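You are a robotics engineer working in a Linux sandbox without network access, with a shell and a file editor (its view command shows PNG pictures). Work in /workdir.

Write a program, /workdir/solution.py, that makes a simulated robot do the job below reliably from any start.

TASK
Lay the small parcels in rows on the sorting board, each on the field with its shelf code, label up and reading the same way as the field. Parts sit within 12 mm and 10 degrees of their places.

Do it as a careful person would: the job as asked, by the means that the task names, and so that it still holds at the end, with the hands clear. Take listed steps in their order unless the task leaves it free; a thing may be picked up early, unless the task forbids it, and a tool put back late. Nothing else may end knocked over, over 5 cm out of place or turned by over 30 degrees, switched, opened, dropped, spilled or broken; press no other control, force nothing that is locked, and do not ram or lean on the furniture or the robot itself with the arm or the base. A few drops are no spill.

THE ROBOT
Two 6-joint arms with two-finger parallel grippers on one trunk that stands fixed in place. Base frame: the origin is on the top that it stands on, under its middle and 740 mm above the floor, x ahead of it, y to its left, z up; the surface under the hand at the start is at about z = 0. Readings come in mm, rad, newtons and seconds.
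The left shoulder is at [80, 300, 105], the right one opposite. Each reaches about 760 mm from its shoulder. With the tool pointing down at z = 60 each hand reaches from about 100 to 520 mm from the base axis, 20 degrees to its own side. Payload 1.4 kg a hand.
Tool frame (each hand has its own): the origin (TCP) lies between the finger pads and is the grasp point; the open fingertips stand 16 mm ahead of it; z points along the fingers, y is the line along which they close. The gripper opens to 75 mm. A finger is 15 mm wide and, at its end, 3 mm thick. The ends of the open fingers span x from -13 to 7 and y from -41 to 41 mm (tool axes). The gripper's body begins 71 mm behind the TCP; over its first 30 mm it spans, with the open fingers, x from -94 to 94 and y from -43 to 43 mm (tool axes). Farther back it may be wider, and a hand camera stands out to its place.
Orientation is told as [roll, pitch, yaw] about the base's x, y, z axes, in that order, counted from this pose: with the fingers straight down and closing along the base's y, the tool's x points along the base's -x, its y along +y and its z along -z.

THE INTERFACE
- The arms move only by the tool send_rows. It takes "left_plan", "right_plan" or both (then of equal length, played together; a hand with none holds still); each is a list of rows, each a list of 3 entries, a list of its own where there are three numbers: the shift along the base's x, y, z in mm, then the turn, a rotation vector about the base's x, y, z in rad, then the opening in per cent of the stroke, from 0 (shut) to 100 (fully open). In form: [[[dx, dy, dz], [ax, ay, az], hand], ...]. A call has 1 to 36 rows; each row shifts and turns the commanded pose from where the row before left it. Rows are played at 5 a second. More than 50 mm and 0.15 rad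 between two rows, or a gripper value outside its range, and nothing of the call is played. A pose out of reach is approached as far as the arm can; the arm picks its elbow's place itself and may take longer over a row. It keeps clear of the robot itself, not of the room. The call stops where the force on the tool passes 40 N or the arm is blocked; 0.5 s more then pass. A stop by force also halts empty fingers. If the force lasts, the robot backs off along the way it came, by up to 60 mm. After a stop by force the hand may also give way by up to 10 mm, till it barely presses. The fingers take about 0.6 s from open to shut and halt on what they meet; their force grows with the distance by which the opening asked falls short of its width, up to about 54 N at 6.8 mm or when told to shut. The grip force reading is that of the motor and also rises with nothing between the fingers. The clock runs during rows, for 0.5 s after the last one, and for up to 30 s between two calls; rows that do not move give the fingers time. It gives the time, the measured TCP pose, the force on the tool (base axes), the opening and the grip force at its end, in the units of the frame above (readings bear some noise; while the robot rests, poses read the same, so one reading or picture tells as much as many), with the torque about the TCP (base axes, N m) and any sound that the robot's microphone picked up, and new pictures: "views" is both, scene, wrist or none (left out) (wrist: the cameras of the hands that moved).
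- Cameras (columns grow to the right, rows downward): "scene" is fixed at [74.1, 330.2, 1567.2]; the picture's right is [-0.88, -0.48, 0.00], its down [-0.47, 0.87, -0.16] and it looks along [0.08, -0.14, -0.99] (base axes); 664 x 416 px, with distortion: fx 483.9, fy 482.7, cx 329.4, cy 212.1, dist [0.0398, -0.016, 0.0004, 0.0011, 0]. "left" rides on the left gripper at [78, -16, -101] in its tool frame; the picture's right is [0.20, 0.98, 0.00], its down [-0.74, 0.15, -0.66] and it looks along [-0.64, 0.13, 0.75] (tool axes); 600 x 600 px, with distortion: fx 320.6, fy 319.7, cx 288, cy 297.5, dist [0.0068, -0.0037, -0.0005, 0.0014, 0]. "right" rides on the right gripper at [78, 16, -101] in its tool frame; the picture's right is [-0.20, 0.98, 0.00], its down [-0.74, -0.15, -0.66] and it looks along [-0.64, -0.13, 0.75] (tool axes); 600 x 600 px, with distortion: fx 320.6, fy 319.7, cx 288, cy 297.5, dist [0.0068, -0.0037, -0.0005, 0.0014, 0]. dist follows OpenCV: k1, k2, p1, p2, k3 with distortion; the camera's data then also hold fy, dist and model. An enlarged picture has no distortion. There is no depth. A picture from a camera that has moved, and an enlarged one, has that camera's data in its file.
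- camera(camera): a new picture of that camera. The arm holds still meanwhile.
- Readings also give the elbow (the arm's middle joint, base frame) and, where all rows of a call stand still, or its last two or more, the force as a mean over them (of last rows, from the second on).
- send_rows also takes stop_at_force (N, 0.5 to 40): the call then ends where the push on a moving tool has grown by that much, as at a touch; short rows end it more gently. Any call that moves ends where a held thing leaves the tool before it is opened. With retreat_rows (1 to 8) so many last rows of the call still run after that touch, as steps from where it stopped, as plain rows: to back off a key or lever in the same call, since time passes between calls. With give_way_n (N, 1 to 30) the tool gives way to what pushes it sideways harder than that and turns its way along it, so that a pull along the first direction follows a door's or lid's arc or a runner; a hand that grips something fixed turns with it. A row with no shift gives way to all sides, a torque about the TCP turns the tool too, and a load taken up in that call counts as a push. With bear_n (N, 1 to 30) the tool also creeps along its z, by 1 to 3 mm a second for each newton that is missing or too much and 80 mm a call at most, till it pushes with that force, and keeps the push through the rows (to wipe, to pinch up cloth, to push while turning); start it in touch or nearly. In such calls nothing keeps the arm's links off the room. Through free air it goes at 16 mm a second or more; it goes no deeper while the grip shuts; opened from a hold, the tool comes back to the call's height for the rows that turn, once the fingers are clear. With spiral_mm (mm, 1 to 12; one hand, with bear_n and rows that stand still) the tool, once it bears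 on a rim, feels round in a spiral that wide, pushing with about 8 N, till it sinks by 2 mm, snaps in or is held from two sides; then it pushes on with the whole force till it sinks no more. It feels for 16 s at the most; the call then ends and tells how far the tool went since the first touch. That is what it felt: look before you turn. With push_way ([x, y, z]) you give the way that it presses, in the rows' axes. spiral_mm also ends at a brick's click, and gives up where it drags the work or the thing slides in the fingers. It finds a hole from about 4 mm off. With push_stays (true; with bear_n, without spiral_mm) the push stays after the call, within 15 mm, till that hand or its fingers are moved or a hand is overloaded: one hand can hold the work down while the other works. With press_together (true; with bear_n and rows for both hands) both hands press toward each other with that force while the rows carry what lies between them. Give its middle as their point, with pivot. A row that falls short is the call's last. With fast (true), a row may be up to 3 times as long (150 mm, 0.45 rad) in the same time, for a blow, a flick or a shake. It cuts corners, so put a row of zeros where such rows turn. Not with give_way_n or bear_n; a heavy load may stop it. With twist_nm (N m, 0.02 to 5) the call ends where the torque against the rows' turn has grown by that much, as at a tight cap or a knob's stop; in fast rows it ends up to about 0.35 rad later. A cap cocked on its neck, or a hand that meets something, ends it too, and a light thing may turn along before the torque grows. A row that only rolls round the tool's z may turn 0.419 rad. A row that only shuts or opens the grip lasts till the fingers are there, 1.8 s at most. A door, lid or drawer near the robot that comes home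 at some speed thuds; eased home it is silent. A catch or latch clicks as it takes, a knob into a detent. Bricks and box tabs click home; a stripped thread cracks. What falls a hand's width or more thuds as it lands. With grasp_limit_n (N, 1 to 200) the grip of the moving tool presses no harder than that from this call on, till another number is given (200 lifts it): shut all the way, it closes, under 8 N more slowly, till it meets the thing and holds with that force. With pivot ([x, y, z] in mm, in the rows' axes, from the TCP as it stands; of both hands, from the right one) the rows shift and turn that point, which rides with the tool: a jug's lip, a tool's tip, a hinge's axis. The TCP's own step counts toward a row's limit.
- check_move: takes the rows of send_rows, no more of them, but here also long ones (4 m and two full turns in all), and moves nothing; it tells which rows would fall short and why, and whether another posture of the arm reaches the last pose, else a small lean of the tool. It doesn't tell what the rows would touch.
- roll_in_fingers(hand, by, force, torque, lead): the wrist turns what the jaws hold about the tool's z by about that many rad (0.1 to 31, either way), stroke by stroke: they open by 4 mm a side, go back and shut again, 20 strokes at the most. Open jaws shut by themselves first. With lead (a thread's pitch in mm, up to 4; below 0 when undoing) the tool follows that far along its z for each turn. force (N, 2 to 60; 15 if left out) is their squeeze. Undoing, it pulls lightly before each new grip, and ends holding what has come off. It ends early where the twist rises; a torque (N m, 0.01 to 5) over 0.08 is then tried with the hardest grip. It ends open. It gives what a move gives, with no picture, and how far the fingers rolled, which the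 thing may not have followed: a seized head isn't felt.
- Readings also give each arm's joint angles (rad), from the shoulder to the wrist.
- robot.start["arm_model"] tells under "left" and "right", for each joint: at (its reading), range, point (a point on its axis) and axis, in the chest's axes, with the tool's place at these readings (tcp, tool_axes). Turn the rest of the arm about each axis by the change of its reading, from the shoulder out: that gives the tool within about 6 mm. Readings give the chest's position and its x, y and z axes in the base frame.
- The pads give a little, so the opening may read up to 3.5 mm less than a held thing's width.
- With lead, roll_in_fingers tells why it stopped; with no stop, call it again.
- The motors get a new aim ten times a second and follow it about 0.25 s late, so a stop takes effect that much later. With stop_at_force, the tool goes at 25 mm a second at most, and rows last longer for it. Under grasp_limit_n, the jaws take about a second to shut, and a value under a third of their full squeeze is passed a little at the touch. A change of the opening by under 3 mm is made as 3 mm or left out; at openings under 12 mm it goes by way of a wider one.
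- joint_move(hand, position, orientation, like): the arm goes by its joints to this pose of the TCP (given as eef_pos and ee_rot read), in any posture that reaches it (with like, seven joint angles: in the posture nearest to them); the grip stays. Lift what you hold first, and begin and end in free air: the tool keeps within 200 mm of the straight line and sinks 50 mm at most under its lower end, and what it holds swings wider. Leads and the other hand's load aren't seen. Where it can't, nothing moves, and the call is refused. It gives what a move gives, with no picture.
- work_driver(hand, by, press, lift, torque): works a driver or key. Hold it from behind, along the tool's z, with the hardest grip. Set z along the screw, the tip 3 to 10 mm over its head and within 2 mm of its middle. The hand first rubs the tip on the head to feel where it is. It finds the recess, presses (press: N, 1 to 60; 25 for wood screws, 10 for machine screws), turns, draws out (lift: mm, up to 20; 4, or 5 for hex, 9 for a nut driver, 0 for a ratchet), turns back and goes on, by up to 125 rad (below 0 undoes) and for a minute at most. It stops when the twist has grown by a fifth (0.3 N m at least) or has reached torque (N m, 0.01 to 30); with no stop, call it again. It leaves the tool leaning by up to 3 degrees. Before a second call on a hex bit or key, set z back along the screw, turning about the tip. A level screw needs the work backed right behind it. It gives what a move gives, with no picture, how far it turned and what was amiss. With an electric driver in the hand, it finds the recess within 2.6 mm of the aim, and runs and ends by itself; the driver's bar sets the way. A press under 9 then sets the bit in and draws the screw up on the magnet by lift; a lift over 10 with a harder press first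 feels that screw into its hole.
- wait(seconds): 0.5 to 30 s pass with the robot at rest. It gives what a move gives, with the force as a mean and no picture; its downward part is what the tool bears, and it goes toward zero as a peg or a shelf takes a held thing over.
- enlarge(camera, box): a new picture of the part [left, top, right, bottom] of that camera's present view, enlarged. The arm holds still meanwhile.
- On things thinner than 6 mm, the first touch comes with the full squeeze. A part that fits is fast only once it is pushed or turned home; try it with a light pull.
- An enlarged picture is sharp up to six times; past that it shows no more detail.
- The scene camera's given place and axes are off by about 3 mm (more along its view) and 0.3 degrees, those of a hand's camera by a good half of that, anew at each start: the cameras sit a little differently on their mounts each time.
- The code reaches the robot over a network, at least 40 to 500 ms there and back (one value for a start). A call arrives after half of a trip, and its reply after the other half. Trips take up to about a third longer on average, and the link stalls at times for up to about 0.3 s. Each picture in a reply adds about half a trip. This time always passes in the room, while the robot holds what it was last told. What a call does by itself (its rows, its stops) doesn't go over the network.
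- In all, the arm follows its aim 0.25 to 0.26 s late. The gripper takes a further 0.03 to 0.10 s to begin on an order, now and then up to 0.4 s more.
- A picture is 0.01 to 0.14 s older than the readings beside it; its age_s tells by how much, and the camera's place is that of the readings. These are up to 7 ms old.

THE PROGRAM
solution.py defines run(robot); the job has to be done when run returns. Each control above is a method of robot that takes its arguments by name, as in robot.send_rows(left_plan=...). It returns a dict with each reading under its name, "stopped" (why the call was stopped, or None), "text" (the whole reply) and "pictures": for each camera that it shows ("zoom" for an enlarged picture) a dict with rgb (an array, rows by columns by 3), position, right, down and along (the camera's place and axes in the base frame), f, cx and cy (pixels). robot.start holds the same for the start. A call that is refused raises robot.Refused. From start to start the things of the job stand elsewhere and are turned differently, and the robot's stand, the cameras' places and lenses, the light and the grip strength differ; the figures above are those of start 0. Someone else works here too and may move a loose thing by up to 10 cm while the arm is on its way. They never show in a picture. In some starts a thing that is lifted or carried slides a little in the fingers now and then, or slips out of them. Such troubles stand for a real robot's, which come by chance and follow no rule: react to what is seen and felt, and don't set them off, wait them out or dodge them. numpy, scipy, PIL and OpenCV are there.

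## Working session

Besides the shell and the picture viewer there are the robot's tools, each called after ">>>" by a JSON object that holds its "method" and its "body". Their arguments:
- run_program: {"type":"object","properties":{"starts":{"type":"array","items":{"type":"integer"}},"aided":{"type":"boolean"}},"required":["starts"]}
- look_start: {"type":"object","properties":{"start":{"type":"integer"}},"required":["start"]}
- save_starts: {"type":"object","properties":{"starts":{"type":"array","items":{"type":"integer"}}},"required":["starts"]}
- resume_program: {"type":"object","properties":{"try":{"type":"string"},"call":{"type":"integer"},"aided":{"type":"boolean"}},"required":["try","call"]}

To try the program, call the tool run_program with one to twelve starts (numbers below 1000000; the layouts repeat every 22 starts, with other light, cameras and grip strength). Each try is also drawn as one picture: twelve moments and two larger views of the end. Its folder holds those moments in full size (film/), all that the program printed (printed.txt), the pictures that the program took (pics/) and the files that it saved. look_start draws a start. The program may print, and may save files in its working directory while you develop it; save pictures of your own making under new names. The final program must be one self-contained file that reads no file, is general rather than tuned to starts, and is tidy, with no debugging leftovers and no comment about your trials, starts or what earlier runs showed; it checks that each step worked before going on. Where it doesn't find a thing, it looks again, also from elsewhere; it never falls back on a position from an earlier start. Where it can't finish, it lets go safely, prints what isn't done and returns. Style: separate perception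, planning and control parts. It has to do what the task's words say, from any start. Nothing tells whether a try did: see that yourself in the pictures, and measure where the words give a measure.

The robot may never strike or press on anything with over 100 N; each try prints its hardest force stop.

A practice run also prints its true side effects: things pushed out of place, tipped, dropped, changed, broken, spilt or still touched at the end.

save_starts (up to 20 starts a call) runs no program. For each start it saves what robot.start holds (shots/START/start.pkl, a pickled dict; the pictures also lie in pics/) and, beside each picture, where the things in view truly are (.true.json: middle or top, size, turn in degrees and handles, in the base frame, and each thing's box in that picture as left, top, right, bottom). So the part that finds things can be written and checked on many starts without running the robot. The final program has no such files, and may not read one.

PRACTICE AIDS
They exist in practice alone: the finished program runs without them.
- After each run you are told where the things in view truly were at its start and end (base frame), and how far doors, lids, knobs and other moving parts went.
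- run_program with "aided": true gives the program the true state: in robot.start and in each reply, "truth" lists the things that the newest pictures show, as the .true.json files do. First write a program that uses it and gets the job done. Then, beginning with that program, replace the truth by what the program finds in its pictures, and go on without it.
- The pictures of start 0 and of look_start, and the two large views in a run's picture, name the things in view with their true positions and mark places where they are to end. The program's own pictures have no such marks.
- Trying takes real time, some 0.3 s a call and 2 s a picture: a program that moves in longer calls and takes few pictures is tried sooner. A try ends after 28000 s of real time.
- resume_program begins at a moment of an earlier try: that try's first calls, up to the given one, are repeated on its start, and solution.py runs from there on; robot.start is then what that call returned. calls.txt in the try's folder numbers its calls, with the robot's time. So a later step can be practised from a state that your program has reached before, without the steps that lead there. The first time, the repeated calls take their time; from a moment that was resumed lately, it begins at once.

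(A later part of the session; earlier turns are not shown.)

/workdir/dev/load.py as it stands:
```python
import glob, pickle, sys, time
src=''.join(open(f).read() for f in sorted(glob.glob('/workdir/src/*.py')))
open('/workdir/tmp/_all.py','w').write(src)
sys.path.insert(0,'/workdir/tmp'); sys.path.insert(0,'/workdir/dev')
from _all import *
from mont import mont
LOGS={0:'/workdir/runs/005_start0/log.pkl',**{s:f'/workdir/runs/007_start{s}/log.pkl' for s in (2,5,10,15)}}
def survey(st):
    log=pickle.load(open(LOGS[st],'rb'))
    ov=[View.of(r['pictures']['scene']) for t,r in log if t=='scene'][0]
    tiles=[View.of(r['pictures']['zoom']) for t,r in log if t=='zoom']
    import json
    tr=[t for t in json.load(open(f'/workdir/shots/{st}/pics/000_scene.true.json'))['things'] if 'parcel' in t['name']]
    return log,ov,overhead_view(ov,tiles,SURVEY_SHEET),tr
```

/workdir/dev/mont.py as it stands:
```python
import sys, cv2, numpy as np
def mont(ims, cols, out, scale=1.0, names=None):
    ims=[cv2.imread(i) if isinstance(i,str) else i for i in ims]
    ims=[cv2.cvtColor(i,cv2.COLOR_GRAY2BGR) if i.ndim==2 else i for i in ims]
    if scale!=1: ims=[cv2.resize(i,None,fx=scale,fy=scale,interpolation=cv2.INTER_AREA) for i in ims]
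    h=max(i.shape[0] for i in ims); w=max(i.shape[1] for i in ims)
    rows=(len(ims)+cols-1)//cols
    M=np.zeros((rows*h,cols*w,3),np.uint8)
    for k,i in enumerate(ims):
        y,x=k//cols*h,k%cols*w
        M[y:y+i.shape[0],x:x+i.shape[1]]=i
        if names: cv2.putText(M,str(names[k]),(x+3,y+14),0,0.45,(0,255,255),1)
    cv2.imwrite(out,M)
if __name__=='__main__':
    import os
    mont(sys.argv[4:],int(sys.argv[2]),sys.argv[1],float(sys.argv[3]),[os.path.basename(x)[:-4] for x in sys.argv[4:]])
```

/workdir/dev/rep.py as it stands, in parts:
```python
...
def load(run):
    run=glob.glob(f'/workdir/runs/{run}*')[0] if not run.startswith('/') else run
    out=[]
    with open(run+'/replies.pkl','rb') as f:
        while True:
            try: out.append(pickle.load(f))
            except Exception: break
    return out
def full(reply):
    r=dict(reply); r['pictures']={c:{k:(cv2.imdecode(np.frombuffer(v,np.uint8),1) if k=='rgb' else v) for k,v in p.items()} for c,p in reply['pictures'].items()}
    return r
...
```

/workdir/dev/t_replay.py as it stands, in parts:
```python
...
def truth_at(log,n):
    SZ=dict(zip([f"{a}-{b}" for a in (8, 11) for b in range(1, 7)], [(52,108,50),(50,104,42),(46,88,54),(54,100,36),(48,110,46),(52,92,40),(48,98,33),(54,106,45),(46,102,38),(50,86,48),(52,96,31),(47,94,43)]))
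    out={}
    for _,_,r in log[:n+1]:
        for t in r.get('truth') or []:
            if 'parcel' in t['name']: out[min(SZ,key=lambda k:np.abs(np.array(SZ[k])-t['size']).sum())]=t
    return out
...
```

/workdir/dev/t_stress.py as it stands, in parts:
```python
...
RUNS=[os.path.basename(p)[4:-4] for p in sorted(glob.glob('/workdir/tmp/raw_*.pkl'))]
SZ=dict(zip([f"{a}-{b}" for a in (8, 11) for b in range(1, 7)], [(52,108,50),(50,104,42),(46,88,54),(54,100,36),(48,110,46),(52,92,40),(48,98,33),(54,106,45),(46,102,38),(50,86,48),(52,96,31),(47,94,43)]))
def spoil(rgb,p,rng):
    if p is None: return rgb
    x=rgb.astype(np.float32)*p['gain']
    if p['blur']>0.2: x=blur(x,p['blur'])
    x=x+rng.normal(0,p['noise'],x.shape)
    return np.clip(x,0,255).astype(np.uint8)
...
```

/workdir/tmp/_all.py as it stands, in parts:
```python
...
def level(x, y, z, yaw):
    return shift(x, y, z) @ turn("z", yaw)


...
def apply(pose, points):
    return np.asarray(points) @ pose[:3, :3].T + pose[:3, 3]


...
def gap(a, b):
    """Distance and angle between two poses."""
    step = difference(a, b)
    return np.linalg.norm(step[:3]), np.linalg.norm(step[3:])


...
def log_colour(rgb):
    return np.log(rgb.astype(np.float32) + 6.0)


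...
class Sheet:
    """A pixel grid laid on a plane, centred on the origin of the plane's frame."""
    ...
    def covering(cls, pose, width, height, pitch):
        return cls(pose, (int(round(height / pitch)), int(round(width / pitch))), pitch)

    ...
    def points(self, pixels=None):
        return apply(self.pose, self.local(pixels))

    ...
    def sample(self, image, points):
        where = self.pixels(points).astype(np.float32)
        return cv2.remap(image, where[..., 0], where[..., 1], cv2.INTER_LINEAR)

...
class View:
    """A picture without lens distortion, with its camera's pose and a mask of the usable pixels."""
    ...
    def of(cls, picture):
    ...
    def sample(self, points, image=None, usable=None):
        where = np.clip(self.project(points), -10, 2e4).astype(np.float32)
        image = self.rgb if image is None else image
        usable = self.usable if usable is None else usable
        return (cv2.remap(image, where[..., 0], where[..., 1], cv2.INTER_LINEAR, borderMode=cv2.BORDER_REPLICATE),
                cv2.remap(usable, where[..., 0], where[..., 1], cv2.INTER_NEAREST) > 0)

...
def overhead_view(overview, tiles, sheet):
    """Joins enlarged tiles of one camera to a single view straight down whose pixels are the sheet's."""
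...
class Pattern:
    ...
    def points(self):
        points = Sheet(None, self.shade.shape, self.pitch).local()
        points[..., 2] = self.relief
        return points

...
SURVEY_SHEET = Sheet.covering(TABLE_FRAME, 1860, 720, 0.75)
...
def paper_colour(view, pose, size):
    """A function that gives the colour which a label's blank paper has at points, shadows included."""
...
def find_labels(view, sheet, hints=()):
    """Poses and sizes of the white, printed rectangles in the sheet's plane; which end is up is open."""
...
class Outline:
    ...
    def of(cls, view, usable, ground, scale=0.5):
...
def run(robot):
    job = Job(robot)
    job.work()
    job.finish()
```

View /workdir/tmp/a.png

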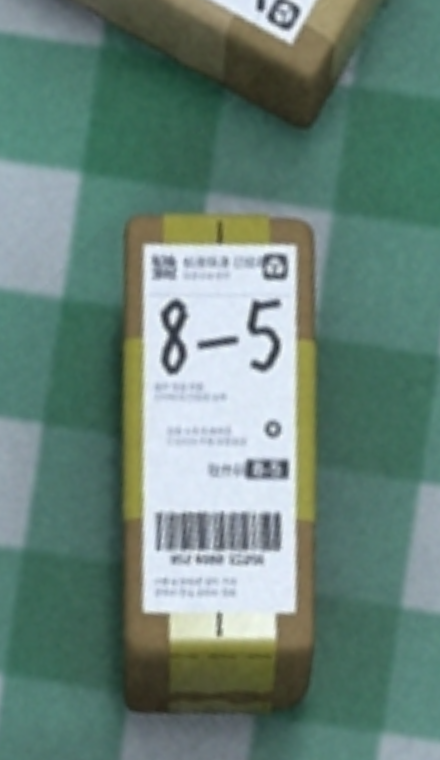

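```bash
cd /workdir; cat dev/mk_raw.py dev/rep.py dev/mk_ds.py; ls runs | tr '\n' ' '; df -h /workdir | tail -1
```

```text
"""Caches the first survey's pictures of runs as tmp/raw_RUN.pkl."""
import sys,os,glob,pickle; sys.path.insert(0,'/workdir/dev')
from rep import load as lo
for d in sorted(sum((glob.glob(f'/workdir/runs/{r}_start*') for r in sys.argv[1:]),[])):
    run=os.path.basename(d).replace('_start','_'); log=lo(d)
    i=next(n for n,e in enumerate(log) if e[0]=='camera'); j=i+1
    while log[j][0]=='enlarge': j+=1
    pickle.dump((log[0],log[i-1],log[i:j]),open(f'/workdir/tmp/raw_{run}.pkl','wb')); print(run,i,j)
import pickle, cv2, numpy as np, glob, sys
def load(run):
    run=glob.glob(f'/workdir/runs/{run}*')[0] if not run.startswith('/') else run
    out=[]
    with open(run+'/replies.pkl','rb') as f:
        while True:
            try: out.append(pickle.load(f))
            except Exception: break
    return out
def full(reply):
    r=dict(reply); r['pictures']={c:{k:(cv2.imdecode(np.frombuffer(v,np.uint8),1) if k=='rgb' else v) for k,v in p.items()} for c,p in reply['pictures'].items()}
    return r
def pic(log,n):
    p=full(log[n][2])['pictures']; return next(iter(p.values()))['rgb'][...,::-1].copy()
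class Done(BaseException): pass
class Fake:
    class Refused(Exception): pass
    def __init__(s,log,stop=None): s.log,s.n,s.start,s.stop=log,0,full(log[0][2]),stop or len(log)-1
    def __getattr__(s,name):
        def call(**k):
            s.n+=1
            if s.n>s.stop or s.log[s.n][0]!=name: raise Done((s.n,name))
            return full(s.log[s.n][2])
        return call
if __name__=='__main__':
    sys.path.insert(0,'/workdir/dev'); from mont import mont
    log=load(sys.argv[1]); ns=[int(a) for a in sys.argv[4:]]
    mont([pic(log,n) for n in ns],int(sys.argv[2]),'/workdir/tmp/a.png',float(sys.argv[3]),ns)
"""Caches located hand views of runs with the truth, in the scene frame."""
import sys,os; sys.path.insert(0,'/workdir/dev')
from t_replay import *
from t_stress import raw_view,RUNS
def one(run):
    if os.path.exists(f'/workdir/tmp/ds/{run}.pkl'): return run
    log=lo('/workdir/runs/'+run.replace('_','_start'))
    v0,tr=raw_view(run); sc=Scene(find_board(v0)); sc.survey(v0)
    ds=[np.array(tr[p.code]['centre'][:2])-p.slid(p.box.pose,2*tr[p.code]['centre'][2]-p.box.pose[2,3])[:2,3] for p in sc.parcels if p.code and tr[p.code]['tilt']<20]; off=-np.r_[np.median(ds,0),0]
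    cal={s:Calibration(s) for s in SIDES}; keep=[]
    for n,(name,kw,r) in enumerate(log):
        if name=='camera' and kw['camera'] in SIDES:
            side=kw['camera']; read,w=read_at(log,n,side); tool=cal[side].true(read)
            if tool[2,3]<90: continue
            view=View.from_hand(full(r)['pictures'][side],read,tool,w)
            tb=true_boxes(log,n,off); c=sc.ground.locate(view,view.without(list(tb.values())+sc.fixtures,3),28 if cal[side].samples else 50)
            if c is None: continue
            cal[side].learn(read,c@tool)
            keep.append(dict(n=n,side=side,w=w,tool=c@tool,jpg=cv2.imencode('.png',view.rgb)[1].tobytes(),pose=c@view.pose,matrix=view.matrix,usable=np.packbits(view.usable>0),truth=truth_at(log,n),grip=[x for x in log[:n] if side+'_grip_force' in x[2]][-1][2][side+'_grip_force']))
    pickle.dump((off,keep),open(f'/workdir/tmp/ds/{run}.pkl','wb')); return run
def view_of(d): return View(cv2.imdecode(np.frombuffer(d['jpg'],np.uint8),1),d['pose'],d['matrix'],np.unpackbits(d['usable']).reshape(600,600))
if __name__=='__main__':
    from multiprocessing import Pool
    with Pool(2) as pool:
        for s in pool.imap(one,RUNS): print(s,end=' ',flush=True)
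002_start1 003_start0 004_start0 005_start0 006_start0 007_start10 007_start15 007_start2 007_start5 008_start0 009_start1 009_start10 009_start11 009_start12 009_start15 009_start2 009_start22 009_start5 010_start0 011_start13 011_start14 011_start16 011_start17 011_start18 011_start19 011_start3 011_start4 011_start6 011_start7 011_start8 011_start9 012_start25 012_start26 012_start30 012_start35 012_start39 012_start41 012_start61 012_start83 013_start17 014_start105 014_start127 014_start149 014_start23 014_start24 014_start27 014_start28 014_start39 /dev/vda        252G  7.5G   74G  10% /
```

```bash
cd /workdir; cat dev/t_replay.py | head -40; cat > dev/mk_cand.py <<'EOF'
"""Label candidates of all overhead views, with the truth."""
import sys,os; sys.path.insert(0,'/workdir/dev')
from t_replay import *
from t_stress import RUNS,SZ,spoil
import _all as A
cv2.setNumThreads(1)
def surveys(log):
    for i,e in enumerate(log):
        if e[0]=='camera' and e[1]['camera']=='scene':
            j=i+1
            while j<len(log) and log[j][0]=='enlarge': j+=1
            yield i,j
def one(run):
    log=lo('/workdir/runs/'+run.replace('_','_start')); out=[]
    ss=list(surveys(log))
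    for (i,j),seed in [(ss[0],0),(ss[-1],0),(ss[0],1),(ss[-1],2)]:
        rng=np.random.default_rng(seed*1000+RUNS.index(run))
        p=None if seed==0 else dict(gain=np.exp(rng.uniform(-.07,.07,3)+rng.uniform(-.3,.2)),blur=rng.uniform(0,1.0),noise=rng.uniform(0,4))
        vs=[]
        for name,kw,r in log[i:j]:
            pic=next(iter(full(r)['pictures'].values())); pic['rgb']=spoil(pic['rgb'],p,rng); vs.append(View.of(pic))
        view=overhead_view(vs[0],vs[1:],SURVEY_SHEET); tr=truth_at(log,j-1)
        for k,t in tr.items():
            if t['tilt']>10: continue
            top=level(*t['centre'][:2],t['centre'][2]+SZ[k][2]/2,np.radians(t['yaw']))
            cands=[]; old=A.sharpen_label
            def sl(v,p,s):
                r=old(v,p,s); cands.append(r); return r
            A.sharpen_label=sl; found=A.find_labels(view,Sheet.covering(top,130,200,0.75)); A.sharpen_label=old
            crop=view.sample(Sheet.covering(top,110,190,0.25).points())[0]
            out.append(dict(run=run,n=i,seed=seed,k=k,top=top,cands=[c for c in cands if gap(c[0],top)[0]<35],found=[c for c in found if gap(c[0],top)[0]<35],jpg=cv2.imencode('.png',crop.astype(np.uint8))[1].tobytes()))
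    return out
if __name__=='__main__':
    from multiprocessing import Pool
    with Pool(2) as pool: R=sum(pool.map(one,RUNS),[])
    pickle.dump(R,open('/workdir/tmp/cand.pkl','wb')); print(len(R))
EOF
time timeout 570 python3 dev/mk_cand.py
```

```text
"""Rebuilds the ground map of a run and gives its wrist views with the logged tool poses."""
import sys,re; sys.path.insert(0,'/workdir/dev')
from load import *
from rep import load as lo, full, Fake, Done
def first_scene(run):
    log=lo('/workdir/runs/'+run.replace('_','_start')); job=Job(Fake(log)); job.survey(); return log,job
def read_at(log,n,side):
    while side+'_eef_pos' not in log[n][2]: n-=1
    r=log[n][2]; pose=shift(*r[side+'_eef_pos']); pose[:3,:3]=Rotation.from_euler('xyz',r[side+'_ee_rot']).as_matrix(); return pose@DOWN,r[side+'_gripper_width']
def truth_at(log,n):
    SZ=dict(zip([f"{a}-{b}" for a in (8, 11) for b in range(1, 7)], [(52,108,50),(50,104,42),(46,88,54),(54,100,36),(48,110,46),(52,92,40),(48,98,33),(54,106,45),(46,102,38),(50,86,48),(52,96,31),(47,94,43)]))
    out={}
    for _,_,r in log[:n+1]:
        for t in r.get('truth') or []:
            if 'parcel' in t['name']: out[min(SZ,key=lambda k:np.abs(np.array(SZ[k])-t['size']).sum())]=t
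    return out
def views(run,log,job):
    """Yields call number, side, view (located if possible), located flag, hidden boxes."""
    for n,(name,kw,r) in enumerate(log):
        if name=='camera' and kw['camera'] in SIDES:
            side=kw['camera']; arm=job.arms[side]; read,w=read_at(log,n,side); tool=arm.calibration.true(read)
            view=View.from_hand(full(r)['pictures'][side],read,tool,w)
            yield n,arm,read,tool,view
def true_boxes(log,n,off):
    out={}
    for k,t in truth_at(log,n).items():
        c=np.array(t['centre'])+off; out[k]=Box(level(c[0],c[1],c[2]+27,np.radians(t['yaw'])),np.array([60,112,54.]) if t['tilt']<30 else np.array([112,112,54.]))
    return out
1618
real	4m43.560s
user	8m6.152s
sys	0m18.062s
```

```bash
cd /workdir; cat > tmp/q7.py <<'EOF'
import sys; sys.path.insert(0,'/workdir/dev')
from load import *
from t_stress import SZ
R=pickle.load(open('/workdir/tmp/cand.pkl','rb'))
def ev(key,name):
    bad=[];miss=0
    for n,r in enumerate(R):
        cs=[c for c in r['cands'] if c[2]>0.04 and 1.55<c[1][1]/c[1][0]<2.6]
        if not cs: miss+=1; continue
        c=max(cs,key=key); e=c[1][1]-0.8*SZ[r['k']][1]
        if abs(e)>5: bad.append((n,r['run'],r['seed'],r['k'],round(e)))
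    print(name,'miss',miss,'bad',len(bad),bad)
for cap,div in ((0.5,280),(0.4,280),(0.3,280),(0.2,280),(0.1,280),(0.5,100),(0.3,100)):
    ev(lambda c:min(c[2],cap)+c[1][1]/div,(cap,div))
S={'short':[],'true':[],'long':[]}
for r in R:
    for c in r['cands']:
        if c[2]>0.04 and 1.55<c[1][1]/c[1][0]<2.6:
            e=c[1][1]-0.8*SZ[r['k']][1]; S['short' if e<-5 else 'long' if e>5 else 'true'].append(c[2])
for k,v in S.items(): print(k,len(v),np.percentile(v,(0,1,5,25,50,75,95,100)).round(2) if v else '')
EOF
python3 tmp/q7.py
```

```text
(0.5, 280) miss 0 bad 18 [(97, '009_10', 0, '11-6', 8), (119, '009_10', 1, '11-6', 8), (141, '009_11', 0, '11-6', 6), (162, '009_11', 1, '11-6', 6), (227, '009_15', 0, '11-6', 22), (249, '009_15', 1, '11-6', 22), (553, '011_17', 1, '11-1', 12), (967, '012_26', 0, '11-6', 7), (989, '012_26', 1, '11-6', 7), (993, '012_26', 2, '8-4', 11), (1094, '012_39', 0, '8-6', 6), (1116, '012_39', 1, '8-6', 6), (1357, '014_149', 0, '8-5', -22), (1379, '014_149', 1, '8-5', -22), (1500, '014_27', 0, '8-5', -21), (1522, '014_27', 2, '8-5', -21), (1578, '014_39', 0, '8-6', 6), (1600, '014_39', 1, '8-6', 6)]
(0.4, 280) miss 0 bad 22 [(97, '009_10', 0, '11-6', 8), (119, '009_10', 1, '11-6', 8), (141, '009_11', 0, '11-6', 6), (162, '009_11', 1, '11-6', 6), (227, '009_15', 0, '11-6', 22), (249, '009_15', 1, '11-6', 22), (553, '011_17', 1, '11-1', 12), (838, '011_8', 0, '11-5', 20), (858, '011_8', 1, '11-5', 20), (868, '011_8', 2, '11-5', 20), (967, '012_26', 0, '11-6', 7), (989, '012_26', 1, '11-6', 7), (993, '012_26', 2, '8-4', 11), (1010, '012_30', 0, '11-5', 16), (1032, '012_30', 1, '11-5', 17), (1094, '012_39', 0, '8-6', 6), (1116, '012_39', 1, '8-6', 6), (1500, '014_27', 0, '8-5', -21), (1522, '014_27', 2, '8-5', -21), (1578, '014_39', 0, '8-6', 6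), (1587, '014_39', 0, '8-4', 10), (1600, '014_39', 1, '8-6', 6)]
(0.3, 280) miss 0 bad 29 [(97, '009_10', 0, '11-6', 8), (119, '009_10', 1, '11-6', 8), (141, '009_11', 0, '11-6', 6), (162, '009_11', 1, '11-6', 6), (227, '009_15', 0, '11-6', 22), (249, '009_15', 1, '11-6', 22), (553, '011_17', 1, '11-1', 12), (821, '011_7', 2, '8-4', 10), (838, '011_8', 0, '11-5', 21), (848, '011_8', 0, '11-5', 20), (858, '011_8', 1, '11-5', 20), (868, '011_8', 2, '11-5', 20), (967, '012_26', 0, '11-6', 8), (989, '012_26', 1, '11-6', 8), (993, '012_26', 2, '8-4', 11), (1010, '012_30', 0, '11-5', 16), (1032, '012_30', 1, '11-5', 17), (1094, '012_39', 0, '8-6', 6), (1103, '012_39', 0, '8-4', 10), (1116, '012_39', 1, '8-6', 6), (1169, '012_41', 2, '8-4', 21), (1406, '014_23', 0, '11-5', 22), (1428, '014_23', 1, '11-5', 22), (1535, '014_28', 0, '11-1', 18), (1557, '014_28', 1, '11-1', 18), (1578, '014_39', 0, '8-6', 6), (1587, '014_39', 0, '8-4', 10), (1600, '014_39', 1, '8-6', 6), (1609, '014_39', 2, '8-4', 10)]
(0.2, 280) miss 0 bad 39 [(97, '009_10', 0, '11-6', 8), (119, '009_10', 1, '11-6', 8), (141, '009_11', 0, '11-6', 6), (162, '009_11', 1, '11-6', 6), (227, '009_15', 0, '11-6', 22), (249, '009_15', 1, '11-6', 22), (363, '009_5', 0, '8-4', 22), (528, '011_17', 0, '8-3', 21), (538, '011_17', 0, '8-3', 21), (553, '011_17', 1, '11-1', 12), (575, '011_18', 0, '11-1', 13), (622, '011_19', 0, '11-5', 20), (644, '011_19', 1, '11-5', 20), (821, '011_7', 2, '8-4', 10), (838, '011_8', 0, '11-5', 21), (848, '011_8', 0, '11-5', 20), (858, '011_8', 1, '11-5', 20), (868, '011_8', 2, '11-5', 20), (967, '012_26', 0, '11-6', 8), (989, '012_26', 1, '11-6', 8), (993, '012_26', 2, '8-4', 11), (1010, '012_30', 0, '11-5', 16), (1032, '012_30', 1, '11-5', 17), (1037, '012_30', 2, '8-4', 21), (1094, '012_39',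 0, '8-6', 6), (1103, '012_39', 0, '8-4', 10), (1116, '012_39', 1, '8-6', 6), (1125, '012_39', 2, '8-4', 10), (1147, '012_41', 0, '8-4', 21), (1169, '012_41', 2, '8-4', 21), (1213, '012_61', 2, '8-4', 12), (1406, '014_23', 0, '11-5', 22), (1428, '014_23', 1, '11-5', 22), (1535, '014_28', 0, '11-1', 18), (1557, '014_28', 1, '11-1', 18), (1578, '014_39', 0, '8-6', 6), (1587, '014_39', 0, '8-4', 10), (1600, '014_39', 1, '8-6', 6), (1609, '014_39', 2, '8-4', 10)]
(0.1, 280) miss 0 bad 49 [(52, '009_1', 0, '11-5', 18), (74, '009_1', 1, '11-5', 18), (97, '009_10', 0, '11-6', 8), (119, '009_10', 1, '11-6', 8), (141, '009_11', 0, '11-6', 6), (147, '009_11', 0, '8-6', 14), (162, '009_11', 1, '11-6', 6), (168, '009_11', 2, '8-6', 14), (227, '009_15', 0, '11-6', 22), (249, '009_15', 1, '11-6', 22), (363, '009_5', 0, '8-4', 22), (528, '011_17', 0, '8-3', 21), (538, '011_17', 0, '8-3', 21), (541, '011_17', 0, '8-6', 15), (550, '011_17', 1, '8-3', 22), (553, '011_17', 1, '11-1', 12), (563, '011_17', 2, '8-6', 15), (575, '011_18', 0, '11-1', 13), (622, '011_19', 0, '11-5', 20), (644, '011_19', 1, '11-5', 20), (769, '011_6', 1, '11-1', 11), (821, '011_7', 2, '8-4', 10), (838, '011_8', 0, '11-5', 21), (848, '011_8', 0, '11-5', 20), (858, '011_8', 1, '11-5', 20), (868, '011_8', 2, '11-5', 20), (944, '012_25', 1, '11-5', 22), (967, '012_26', 0, '11-6', 8), (989, '012_26', 1, '11-6', 8), (993, '012_26', 2, '8-4', 11), (1010, '012_30', 0, '11-5', 16), (1032, '012_30', 1, '11-5', 17), (1037, '012_30', 2, '8-4', 21), (1094, '012_39', 0, '8-6', 6), (1103, '012_39', 0, '8-4', 10), (1116, '012_39', 1, '8-6', 6), (1125, '012_39', 2, '8-4', 10), (1147, '012_41', 0, '8-4', 21), (1169, '012_41', 2, '8-4', 21), (1202, '012_61', 1, '8-3', 21), (1213, '012_61', 2, '8-4', 12), (1406, '014_23', 0, '11-5',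 22), (1428, '014_23', 1, '11-5', 22), (1535, '014_28', 0, '11-1', 18), (1557, '014_28', 1, '11-1', 18), (1578, '014_39', 0, '8-6', 6), (1587, '014_39', 0, '8-4', 10), (1600, '014_39', 1, '8-6', 6), (1609, '014_39', 2, '8-4', 10)]
(0.5, 100) miss 0 bad 24 [(97, '009_10', 0, '11-6', 8), (119, '009_10', 1, '11-6', 8), (141, '009_11', 0, '11-6', 6), (162, '009_11', 1, '11-6', 6), (227, '009_15', 0, '11-6', 22), (249, '009_15', 1, '11-6', 22), (553, '011_17', 1, '11-1', 12), (821, '011_7', 2, '8-4', 10), (838, '011_8', 0, '11-5', 20), (848, '011_8', 0, '11-5', 20), (858, '011_8', 1, '11-5', 20), (868, '011_8', 2, '11-5', 20), (967, '012_26', 0, '11-6', 7), (989, '012_26', 1, '11-6', 7), (993, '012_26', 2, '8-4', 11), (1010, '012_30', 0, '11-5', 16), (1032, '012_30', 1, '11-5', 17), (1037, '012_30', 2, '8-4', 21), (1094, '012_39', 0, '8-6', 6), (1116, '012_39', 1, '8-6', 6), (1169, '012_41', 2, '8-4', 21), (1428, '014_23', 1, '11-5', 22), (1578, '014_39', 0, '8-6', 6), (1600, '014_39', 1, '8-6', 6)]
(0.3, 100) miss 0 bad 39 [(97, '009_10', 0, '11-6', 8), (119, '009_10', 1, '11-6', 8), (141, '009_11', 0, '11-6', 6), (162, '009_11', 1, '11-6', 6), (227, '009_15', 0, '11-6', 22), (249, '009_15', 1, '11-6', 22), (363, '009_5', 0, '8-4', 22), (528, '011_17', 0, '8-3', 21), (538, '011_17', 0, '8-3', 21), (550, '011_17', 1, '8-3', 22), (553, '011_17', 1, '11-1', 12), (575, '011_18', 0, '11-1', 13), (622, '011_19', 0, '11-5', 20), (644, '011_19', 1, '11-5', 20), (821, '011_7', 2, '8-4', 10), (838, '011_8', 0, '11-5', 21), (848, '011_8', 0, '11-5', 20), (858, '011_8', 1, '11-5', 20), (868, '011_8', 2, '11-5', 20), (967, '012_26', 0, '11-6', 8), (989, '012_26', 1, '11-6', 8), (993, '012_26', 2, '8-4', 11), (1010, '012_30', 0, '11-5', 16), (1032, '012_30', 1, '11-5', 17), (1037, '012_30',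 2, '8-4', 21), (1094, '012_39', 0, '8-6', 6), (1103, '012_39', 0, '8-4', 10), (1116, '012_39', 1, '8-6', 6), (1147, '012_41', 0, '8-4', 21), (1169, '012_41', 2, '8-4', 21), (1213, '012_61', 2, '8-4', 12), (1406, '014_23', 0, '11-5', 22), (1428, '014_23', 1, '11-5', 22), (1535, '014_28', 0, '11-1', 18), (1557, '014_28', 1, '11-1', 18), (1578, '014_39', 0, '8-6', 6), (1587, '014_39', 0, '8-4', 10), (1600, '014_39', 1, '8-6', 6), (1609, '014_39', 2, '8-4', 10)]
short 136 [0.05 0.08 0.41 0.48 0.56 0.62 0.77 0.84]
true 3823 [0.06 0.21 0.33 0.56 0.74 0.84 0.93 1.06]
long 79 [0.04 0.05 0.06 0.11 0.26 0.36 0.61 0.9 ]
```

```bash
cd /workdir; cat > tmp/q8.py <<'EOF'
import sys; sys.path.insert(0,'/workdir/dev')
from load import *
R=pickle.load(open('/workdir/tmp/cand.pkl','rb'))
ns=[int(a) for a in sys.argv[1:]]
mont([cv2.imdecode(np.frombuffer(R[n]['jpg'],np.uint8),1)[...,::-1].copy() for n in ns],8,'/workdir/tmp/a.png',0.5,ns)
EOF
python3 tmp/q8.py 97 141 227 553 967 993 1094 1357 1500 838 1010 1169 1406 1535 528 363
```

```text
(no output)
```

View /workdir/tmp/a.png

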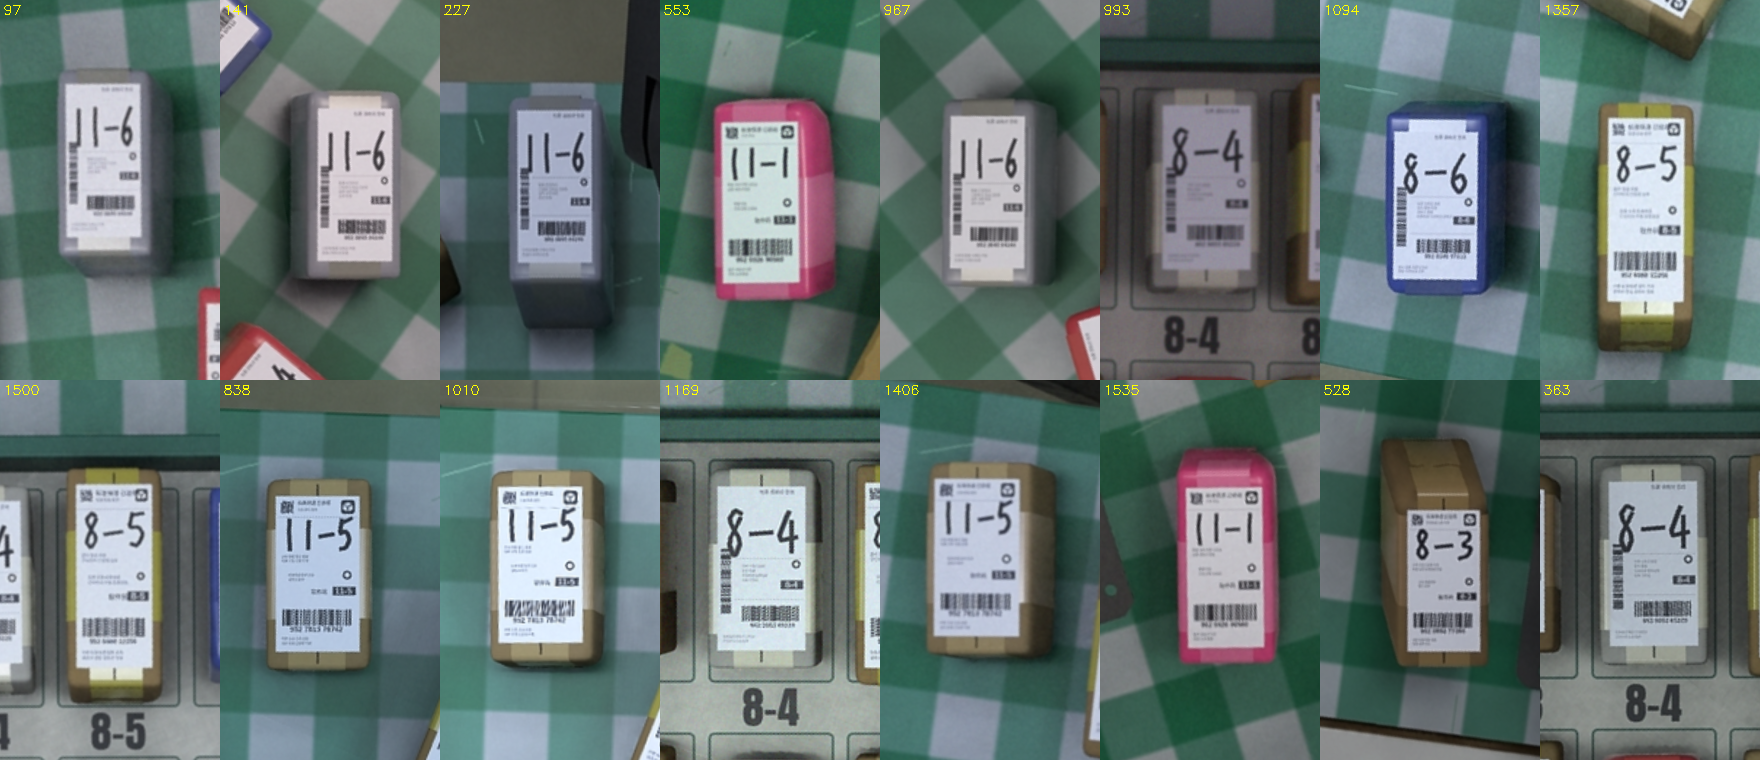

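```bash
cd /workdir; sed -n 1,125p src/10_views.py
```

```text
# ======================================================================================
# Perception: views and planar alignment
# ======================================================================================

def blur(image, sigma):
    return cv2.GaussianBlur(image.astype(np.float32), (0, 0), sigma)


def masked_blur(image, weight, sigma):
    weight = weight.astype(np.float32)
    if image.ndim == 3:
        return blur(image * weight[..., None], sigma) / (blur(weight, sigma)[..., None] + 1e-6)
    return blur(image * weight, sigma) / (blur(weight, sigma) + 1e-6)


def disc(radius):
    size = 2 * int(round(radius)) + 1
    return cv2.getStructuringElement(cv2.MORPH_ELLIPSE, (size, size))


def morph(mask, operation, radius):
    return cv2.morphologyEx(mask.astype(np.uint8), operation, disc(radius)) > 0


def log_colour(rgb):
    return np.log(rgb.astype(np.float32) + 6.0)


def fill_hull(image, pixels, value):
    hull = cv2.convexHull(np.clip(pixels, -2e4, 2e4).astype(np.float32))
    cv2.fillConvexPoly(image, np.round(hull).astype(np.int32), value)


@dataclass(eq=False)
class Sheet:
    """A pixel grid laid on a plane, centred on the origin of the plane's frame."""
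    pose: np.ndarray
    shape: tuple
    pitch: float

    @classmethod
    def covering(cls, pose, width, height, pitch):
        return cls(pose, (int(round(height / pitch)), int(round(width / pitch))), pitch)

    def local(self, pixels=None):
        if pixels is None:
            pixels = np.stack(np.meshgrid(np.arange(self.shape[1]), np.arange(self.shape[0])), -1)
        pixels = np.asarray(pixels, np.float32)
        x = (pixels[..., 0] - (self.shape[1] - 1) / 2) * self.pitch
        y = ((self.shape[0] - 1) / 2 - pixels[..., 1]) * self.pitch
        return np.stack([x, y, np.zeros_like(x)], -1)

    def points(self, pixels=None):
        return apply(self.pose, self.local(pixels))

    def pixels(self, points):
        local = apply(inverse(self.pose), points) / self.pitch
        return np.stack([local[..., 0] + (self.shape[1] - 1) / 2,
                         (self.shape[0] - 1) / 2 - local[..., 1]], -1)

    def sample(self, image, points):
        where = self.pixels(points).astype(np.float32)
        return cv2.remap(image, where[..., 0], where[..., 1], cv2.INTER_LINEAR)

    def frame_of(self, rectangle):
        """Pose and size of an OpenCV rotated rectangle, with y along its longer side."""
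        centre, size, angle = rectangle
        yaw = -np.radians(angle) + (np.pi / 2 if size[0] > size[1] else 0.0)
        return self.pose @ level(*self.local(centre), yaw), np.sort(size) * self.pitch


class View:
    """A picture without lens distortion, with its camera's pose and a mask of the usable pixels."""

    def __init__(self, rgb, pose, matrix, usable=None):
        self.rgb, self.pose, self.matrix = rgb, pose, matrix
        self.usable = np.ones(rgb.shape[:2], np.uint8) if usable is None else usable

    @classmethod
    def of(cls, picture):
        left, _, right = np.linalg.svd(np.array([picture["right"], picture["down"], picture["along"]]).T)
        pose = shift(*picture["position"])
        pose[:3, :3] = left @ right
        matrix = np.array([[picture["f"], 0, picture["cx"]],
                           [0, picture.get("fy", picture["f"]), picture["cy"]], [0, 0, 1]], float)
        rgb = np.ascontiguousarray(picture["rgb"])
        usable = np.zeros(rgb.shape[:2], np.uint8)
        usable[2:-2, 2:-2] = 1
        if picture.get("dist") is not None:
            lens = np.array(picture["dist"], float)
            rgb, usable = cv2.undistort(rgb, matrix, lens), cv2.undistort(usable, matrix, lens)
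        return cls(rgb, pose, matrix, usable)

    @classmethod
    def from_hand(cls, picture, read, tool, opening):
        """A hand camera's view, moved with the tool from its read pose to a better one, less the gripper."""
        view = cls.of(picture)
        view.pose = tool @ inverse(read) @ view.pose
        view.usable[int(view.project(apply(tool, (10, 0, -66)))[1]):] = 0
        for finger in finger_points(opening):
            fill_hull(view.usable, view.project(apply(tool, finger)), 0)
        view.usable = cv2.erode(view.usable, disc(6))
        return view

    @property
    def eye(self):
        return self.pose[:3, 3]

    @cached_property
    def shade(self):
        return log_colour(blur(self.rgb[..., :2].mean(-1), 0.8))

    def project(self, points):
        rays = apply(inverse(self.pose), points) @ self.matrix.T
        return rays[..., :2] / np.maximum(rays[..., 2:], 1.0)

    def on_plane(self, pixels, height):
        """The points at that height which show at these pixels."""
        pixels = np.asarray(pixels, float)
        rays = np.concatenate([pixels, np.ones_like(pixels[..., :1])], -1)
        rays = rays @ np.linalg.inv(self.matrix).T @ self.pose[:3, :3].T
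        return self.eye + rays * (height - self.eye[2]) / np.minimum(rays[..., 2:], -1e-3)

    def sample(self, points, image=None, usable=None):
        where = np.clip(self.project(points), -10, 2e4).astype(np.float32)
```

```bash
cd /workdir; cat > tmp/q9.py <<'EOF'
import sys; sys.path.insert(0,'/workdir/dev')
from load import *
from t_stress import SZ
R=pickle.load(open('/workdir/tmp/cand.pkl','rb'))
class Crop:
    def __init__(s,r): s.rgb=cv2.imdecode(np.frombuffer(r['jpg'],np.uint8),1); s.sheet=Sheet.covering(r['top'],110,190,0.25)
    def sample(s,p): return s.sheet.sample(s.rgb,p),np.ones(p.shape[:-1],bool)
def corner(view,pose,size,paper,inset,sig):
    out=[]
    for end in (-1,1):
        pts=np.array([[(side*(size[0]/2-inset),end*(size[1]/2+way*d),0) for side in (-1,1) for d in np.arange(1.5,5.1,0.5)] for way in (-1,1)])
        pts=apply(pose,pts); rgb,seen=view.sample(pts)
        off=(log_colour(rgb)-paper(pts)).reshape(2,2,-1,3).mean(2)
        white=np.exp(-(np.abs(off).max(-1)+np.ptp(off,axis=-1))**2/sig**2)
        out.append((white[0]-white[1]).mean())
    return min(out)
P=[(1.2,0.4),(1.2,0.3),(1.5,0.4),(1.0,0.4),(1.5,0.3)]
for r in R:
    v=Crop(r); r['f']=[]
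    for c in r['cands']:
        if c[2]>0.04 and 1.55<c[1][1]/c[1][0]<2.6:
            paper=paper_colour(v,c[0],c[1])
            r['f'].append((c[1][1]-0.8*SZ[r['k']][1],c[1][1],c[2],[corner(v,c[0],c[1],paper,*p) for p in P]))
pickle.dump([{k:v for k,v in r.items() if k!='jpg'} for r in R],open('/workdir/tmp/cand2.pkl','wb'))
for i,p in enumerate(P):
    S={'short':[],'true':[],'long':[]}
    for r in R:
        for e,l,s,cs in r['f']: S['short' if e<-5 else 'long' if e>5 else 'true'].append(cs[i])
    for k,v in S.items(): print(p,k,len(v),np.percentile(v,(0,1,5,25,50,75,95,100)).round(2))
    for name,key in (('corner',lambda f:f[3][i]),('sum',lambda f:f[3][i]+f[2]),('sum.5',lambda f:f[3][i]+min(f[2],.5))):
        print('  ',name,[(n,round(max(r['f'],key=key)[0]),len(r['f'])) for n,r in enumerate(R) if abs(max(r['f'],key=key)[0])>5])
EOF
python3 tmp/q9.py
```

```text
(1.2, 0.4) short 136 [-0.02 -0.01 -0.01 -0.    0.    0.01  0.02  0.06]
(1.2, 0.4) true 3823 [-0.    0.38  0.52  0.93  0.98  0.99  1.    1.  ]
(1.2, 0.4) long 79 [-0.55 -0.46 -0.11 -0.    0.14  0.36  0.46  0.53]
   corner [(97, 8, 2), (119, 8, 3), (141, 5, 2), (162, 6, 2), (967, 7, 4), (989, 7, 4), (1094, 6, 1), (1116, 6, 1), (1578, 6, 1), (1600, 6, 1)]
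   sum [(97, 8, 2), (119, 8, 3), (141, 5, 2), (162, 6, 2), (967, 7, 4), (989, 7, 4), (1094, 6, 1), (1116, 6, 1), (1578, 6, 1), (1600, 6, 1)]
   sum.5 [(97, 8, 2), (119, 8, 3), (141, 5, 2), (162, 6, 2), (967, 7, 4), (989, 7, 4), (1094, 6, 1), (1116, 6, 1), (1578, 6, 1), (1600, 6, 1)]
(1.2, 0.3) short 136 [-0.03 -0.01 -0.01 -0.    0.    0.01  0.04  0.11]
(1.2, 0.3) true 3823 [-0.    0.43  0.61  0.92  0.96  0.98  0.99  1.  ]
(1.2, 0.3) long 79 [-0.55 -0.53 -0.2  -0.    0.03  0.21  0.48  0.49]
   corner [(97, 8, 2), (119, 8, 3), (141, 5, 2), (162, 6, 2), (967, 7, 4), (989, 7, 4), (1094, 6, 1), (1116, 6, 1), (1578, 6, 1), (1600, 6, 1)]
   sum [(97, 8, 2), (119, 8, 3), (141, 5, 2), (162, 6, 2), (967, 7, 4), (989, 7, 4), (1094, 6, 1), (1116, 6, 1), (1578, 6, 1), (1600, 6, 1)]
   sum.5 [(97, 8, 2), (119, 8, 3), (141, 5, 2), (162, 6, 2), (967, 7, 4), (989, 7, 4), (1094, 6, 1), (1116, 6, 1), (1578, 6, 1), (1600, 6, 1)]
(1.5, 0.4) short 136 [-0.   -0.   -0.    0.    0.    0.01  0.02  0.06]
(1.5, 0.4) true 3823 [-0.    0.39  0.54  0.88  0.96  0.99  1.    1.  ]
(1.5, 0.4) long 79 [-0.54 -0.47 -0.12 -0.    0.14  0.37  0.47  0.57]
   corner [(97, 8, 2), (119, 8, 3), (141, 5, 2), (162, 6, 2), (967, 7, 4), (989, 7, 4), (1094, 6, 1), (1116, 6, 1), (1578, 6, 1), (1600, 6, 1)]
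   sum [(97, 8, 2), (119, 8, 3), (141, 5, 2), (162, 6, 2), (967, 7, 4), (989, 7, 4), (1094, 6, 1), (1116, 6, 1), (1578, 6, 1), (1600, 6, 1)]
   sum.5 [(97, 8, 2), (119, 8, 3), (141, 5, 2), (162, 6, 2), (967, 7, 4), (989, 7, 4), (1094, 6, 1), (1116, 6, 1), (1578, 6, 1), (1600, 6, 1)]
(1.0, 0.4) short 136 [-0.02 -0.02 -0.01 -0.    0.    0.01  0.02  0.09]
(1.0, 0.4) true 3823 [0.   0.34 0.51 0.92 0.96 0.98 0.99 1.  ]
(1.0, 0.4) long 79 [-0.54 -0.46 -0.11 -0.    0.14  0.35  0.46  0.5 ]
   corner [(97, 8, 2), (119, 8, 3), (141, 5, 2), (162, 6, 2), (967, 7, 4), (989, 7, 4), (1094, 6, 1), (1116, 6, 1), (1578, 6, 1), (1600, 6, 1)]
   sum [(97, 8, 2), (119, 8, 3), (141, 5, 2), (162, 6, 2), (967, 7, 4), (989, 7, 4), (1094, 6, 1), (1116, 6, 1), (1578, 6, 1), (1600, 6, 1)]
   sum.5 [(97, 8, 2), (119, 8, 3), (141, 5, 2), (162, 6, 2), (967, 7, 4), (989, 7, 4), (1094, 6, 1), (1116, 6, 1), (1578, 6, 1), (1600, 6, 1)]
(1.5, 0.3) short 136 [-0.01 -0.01 -0.    0.    0.01  0.01  0.03  0.11]
(1.5, 0.3) true 3823 [-0.    0.46  0.59  0.86  0.95  0.99  1.    1.  ]
(1.5, 0.3) long 79 [-0.54 -0.54 -0.23 -0.    0.04  0.22  0.48  0.5 ]
   corner [(97, 8, 2), (119, 8, 3), (141, 5, 2), (162, 6, 2), (967, 7, 4), (989, 7, 4), (1094, 6, 1), (1116, 6, 1), (1578, 6, 1), (1600, 6, 1)]
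   sum [(97, 8, 2), (119, 8, 3), (141, 5, 2), (162, 6, 2), (967, 7, 4), (989, 7, 4), (1094, 6, 1), (1116, 6, 1), (1578, 6, 1), (1600, 6, 1)]
   sum.5 [(97, 8, 2), (119, 8, 3), (141, 5, 2), (162, 6, 2), (967, 7, 4), (989, 7, 4), (1094, 6, 1), (1116, 6, 1), (1578, 6, 1), (1600, 6, 1)]
```

```bash
cd /workdir; python3 dev/mk_ds.py; (time python3 dev/t_find.py) 2>&1 | cut -c1-400; cp src/30_labels.py tmp/30_labels_old.py
```

```text
008_0 009_1 009_10 009_11 009_12 009_15 009_2 009_22 009_5 011_13 011_14 011_16 011_17 011_18 011_19 011_3 011_4 011_6 011_7 011_8 011_9 012_25 012_26 012_30 012_35 012_39 012_41 012_61 012_83 014_105 014_127 014_149 014_23 014_24 014_27 014_28 014_39 views 1206 time 0.1408116841197607
false [('011_19', 85, '11-5'), ('011_19', 97, '11-5')]
8-1 110 of 112 fully visible 111 size [41.8 89.6] err med [ 0.  -0.4] odd [('011_16', 157, [0.0, -8.0])]
8-2 69 of 70 fully visible 69 size [39.6 85.4] err med [0.1 0.1] odd []
8-3 53 of 54 fully visible 53 size [35.7 69.7] err med [-0.3 -0.5] odd []
8-4 97 of 106 fully visible 98 size [44.4 82.2] err med [ 0.  -0.1] odd [('014_28', 311, [-4.0, 16.0])]
8-5 61 of 63 fully visible 61 size [37.6 91.7] err med [-0.1 -0.2] odd [('012_30', 104, [-0.0, -24.0])]
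8-6 90 of 97 fully visible 90 size [41.8 73.9] err med [ 0.2 -0.1] odd [('009_10', 286, [0.0, 16.0])]
11-1 99 of 104 fully visible 100 size [37.4 79.4] err med [-0.1  0.2] odd []
11-2 105 of 132 fully visible 112 size [43.4 87.1] err med [0.3 0.3] odd []
11-3 47 of 47 fully visible 47 size [35.6 83.6] err med [-0.2  0. ] odd []
11-4 101 of 104 fully visible 103 size [39.6 67.5] err med [ 0.  -0.2] odd []
11-5 105 of 106 fully visible 105 size [41.6 77.6] err med [-0.4  0.3] odd []
11-6 50 of 54 fully visible 53 size [37.4 76.2] err med [ 0.  -0.3] odd []

real	1m33.991s
user	2m52.232s
sys	0m7.915s
```

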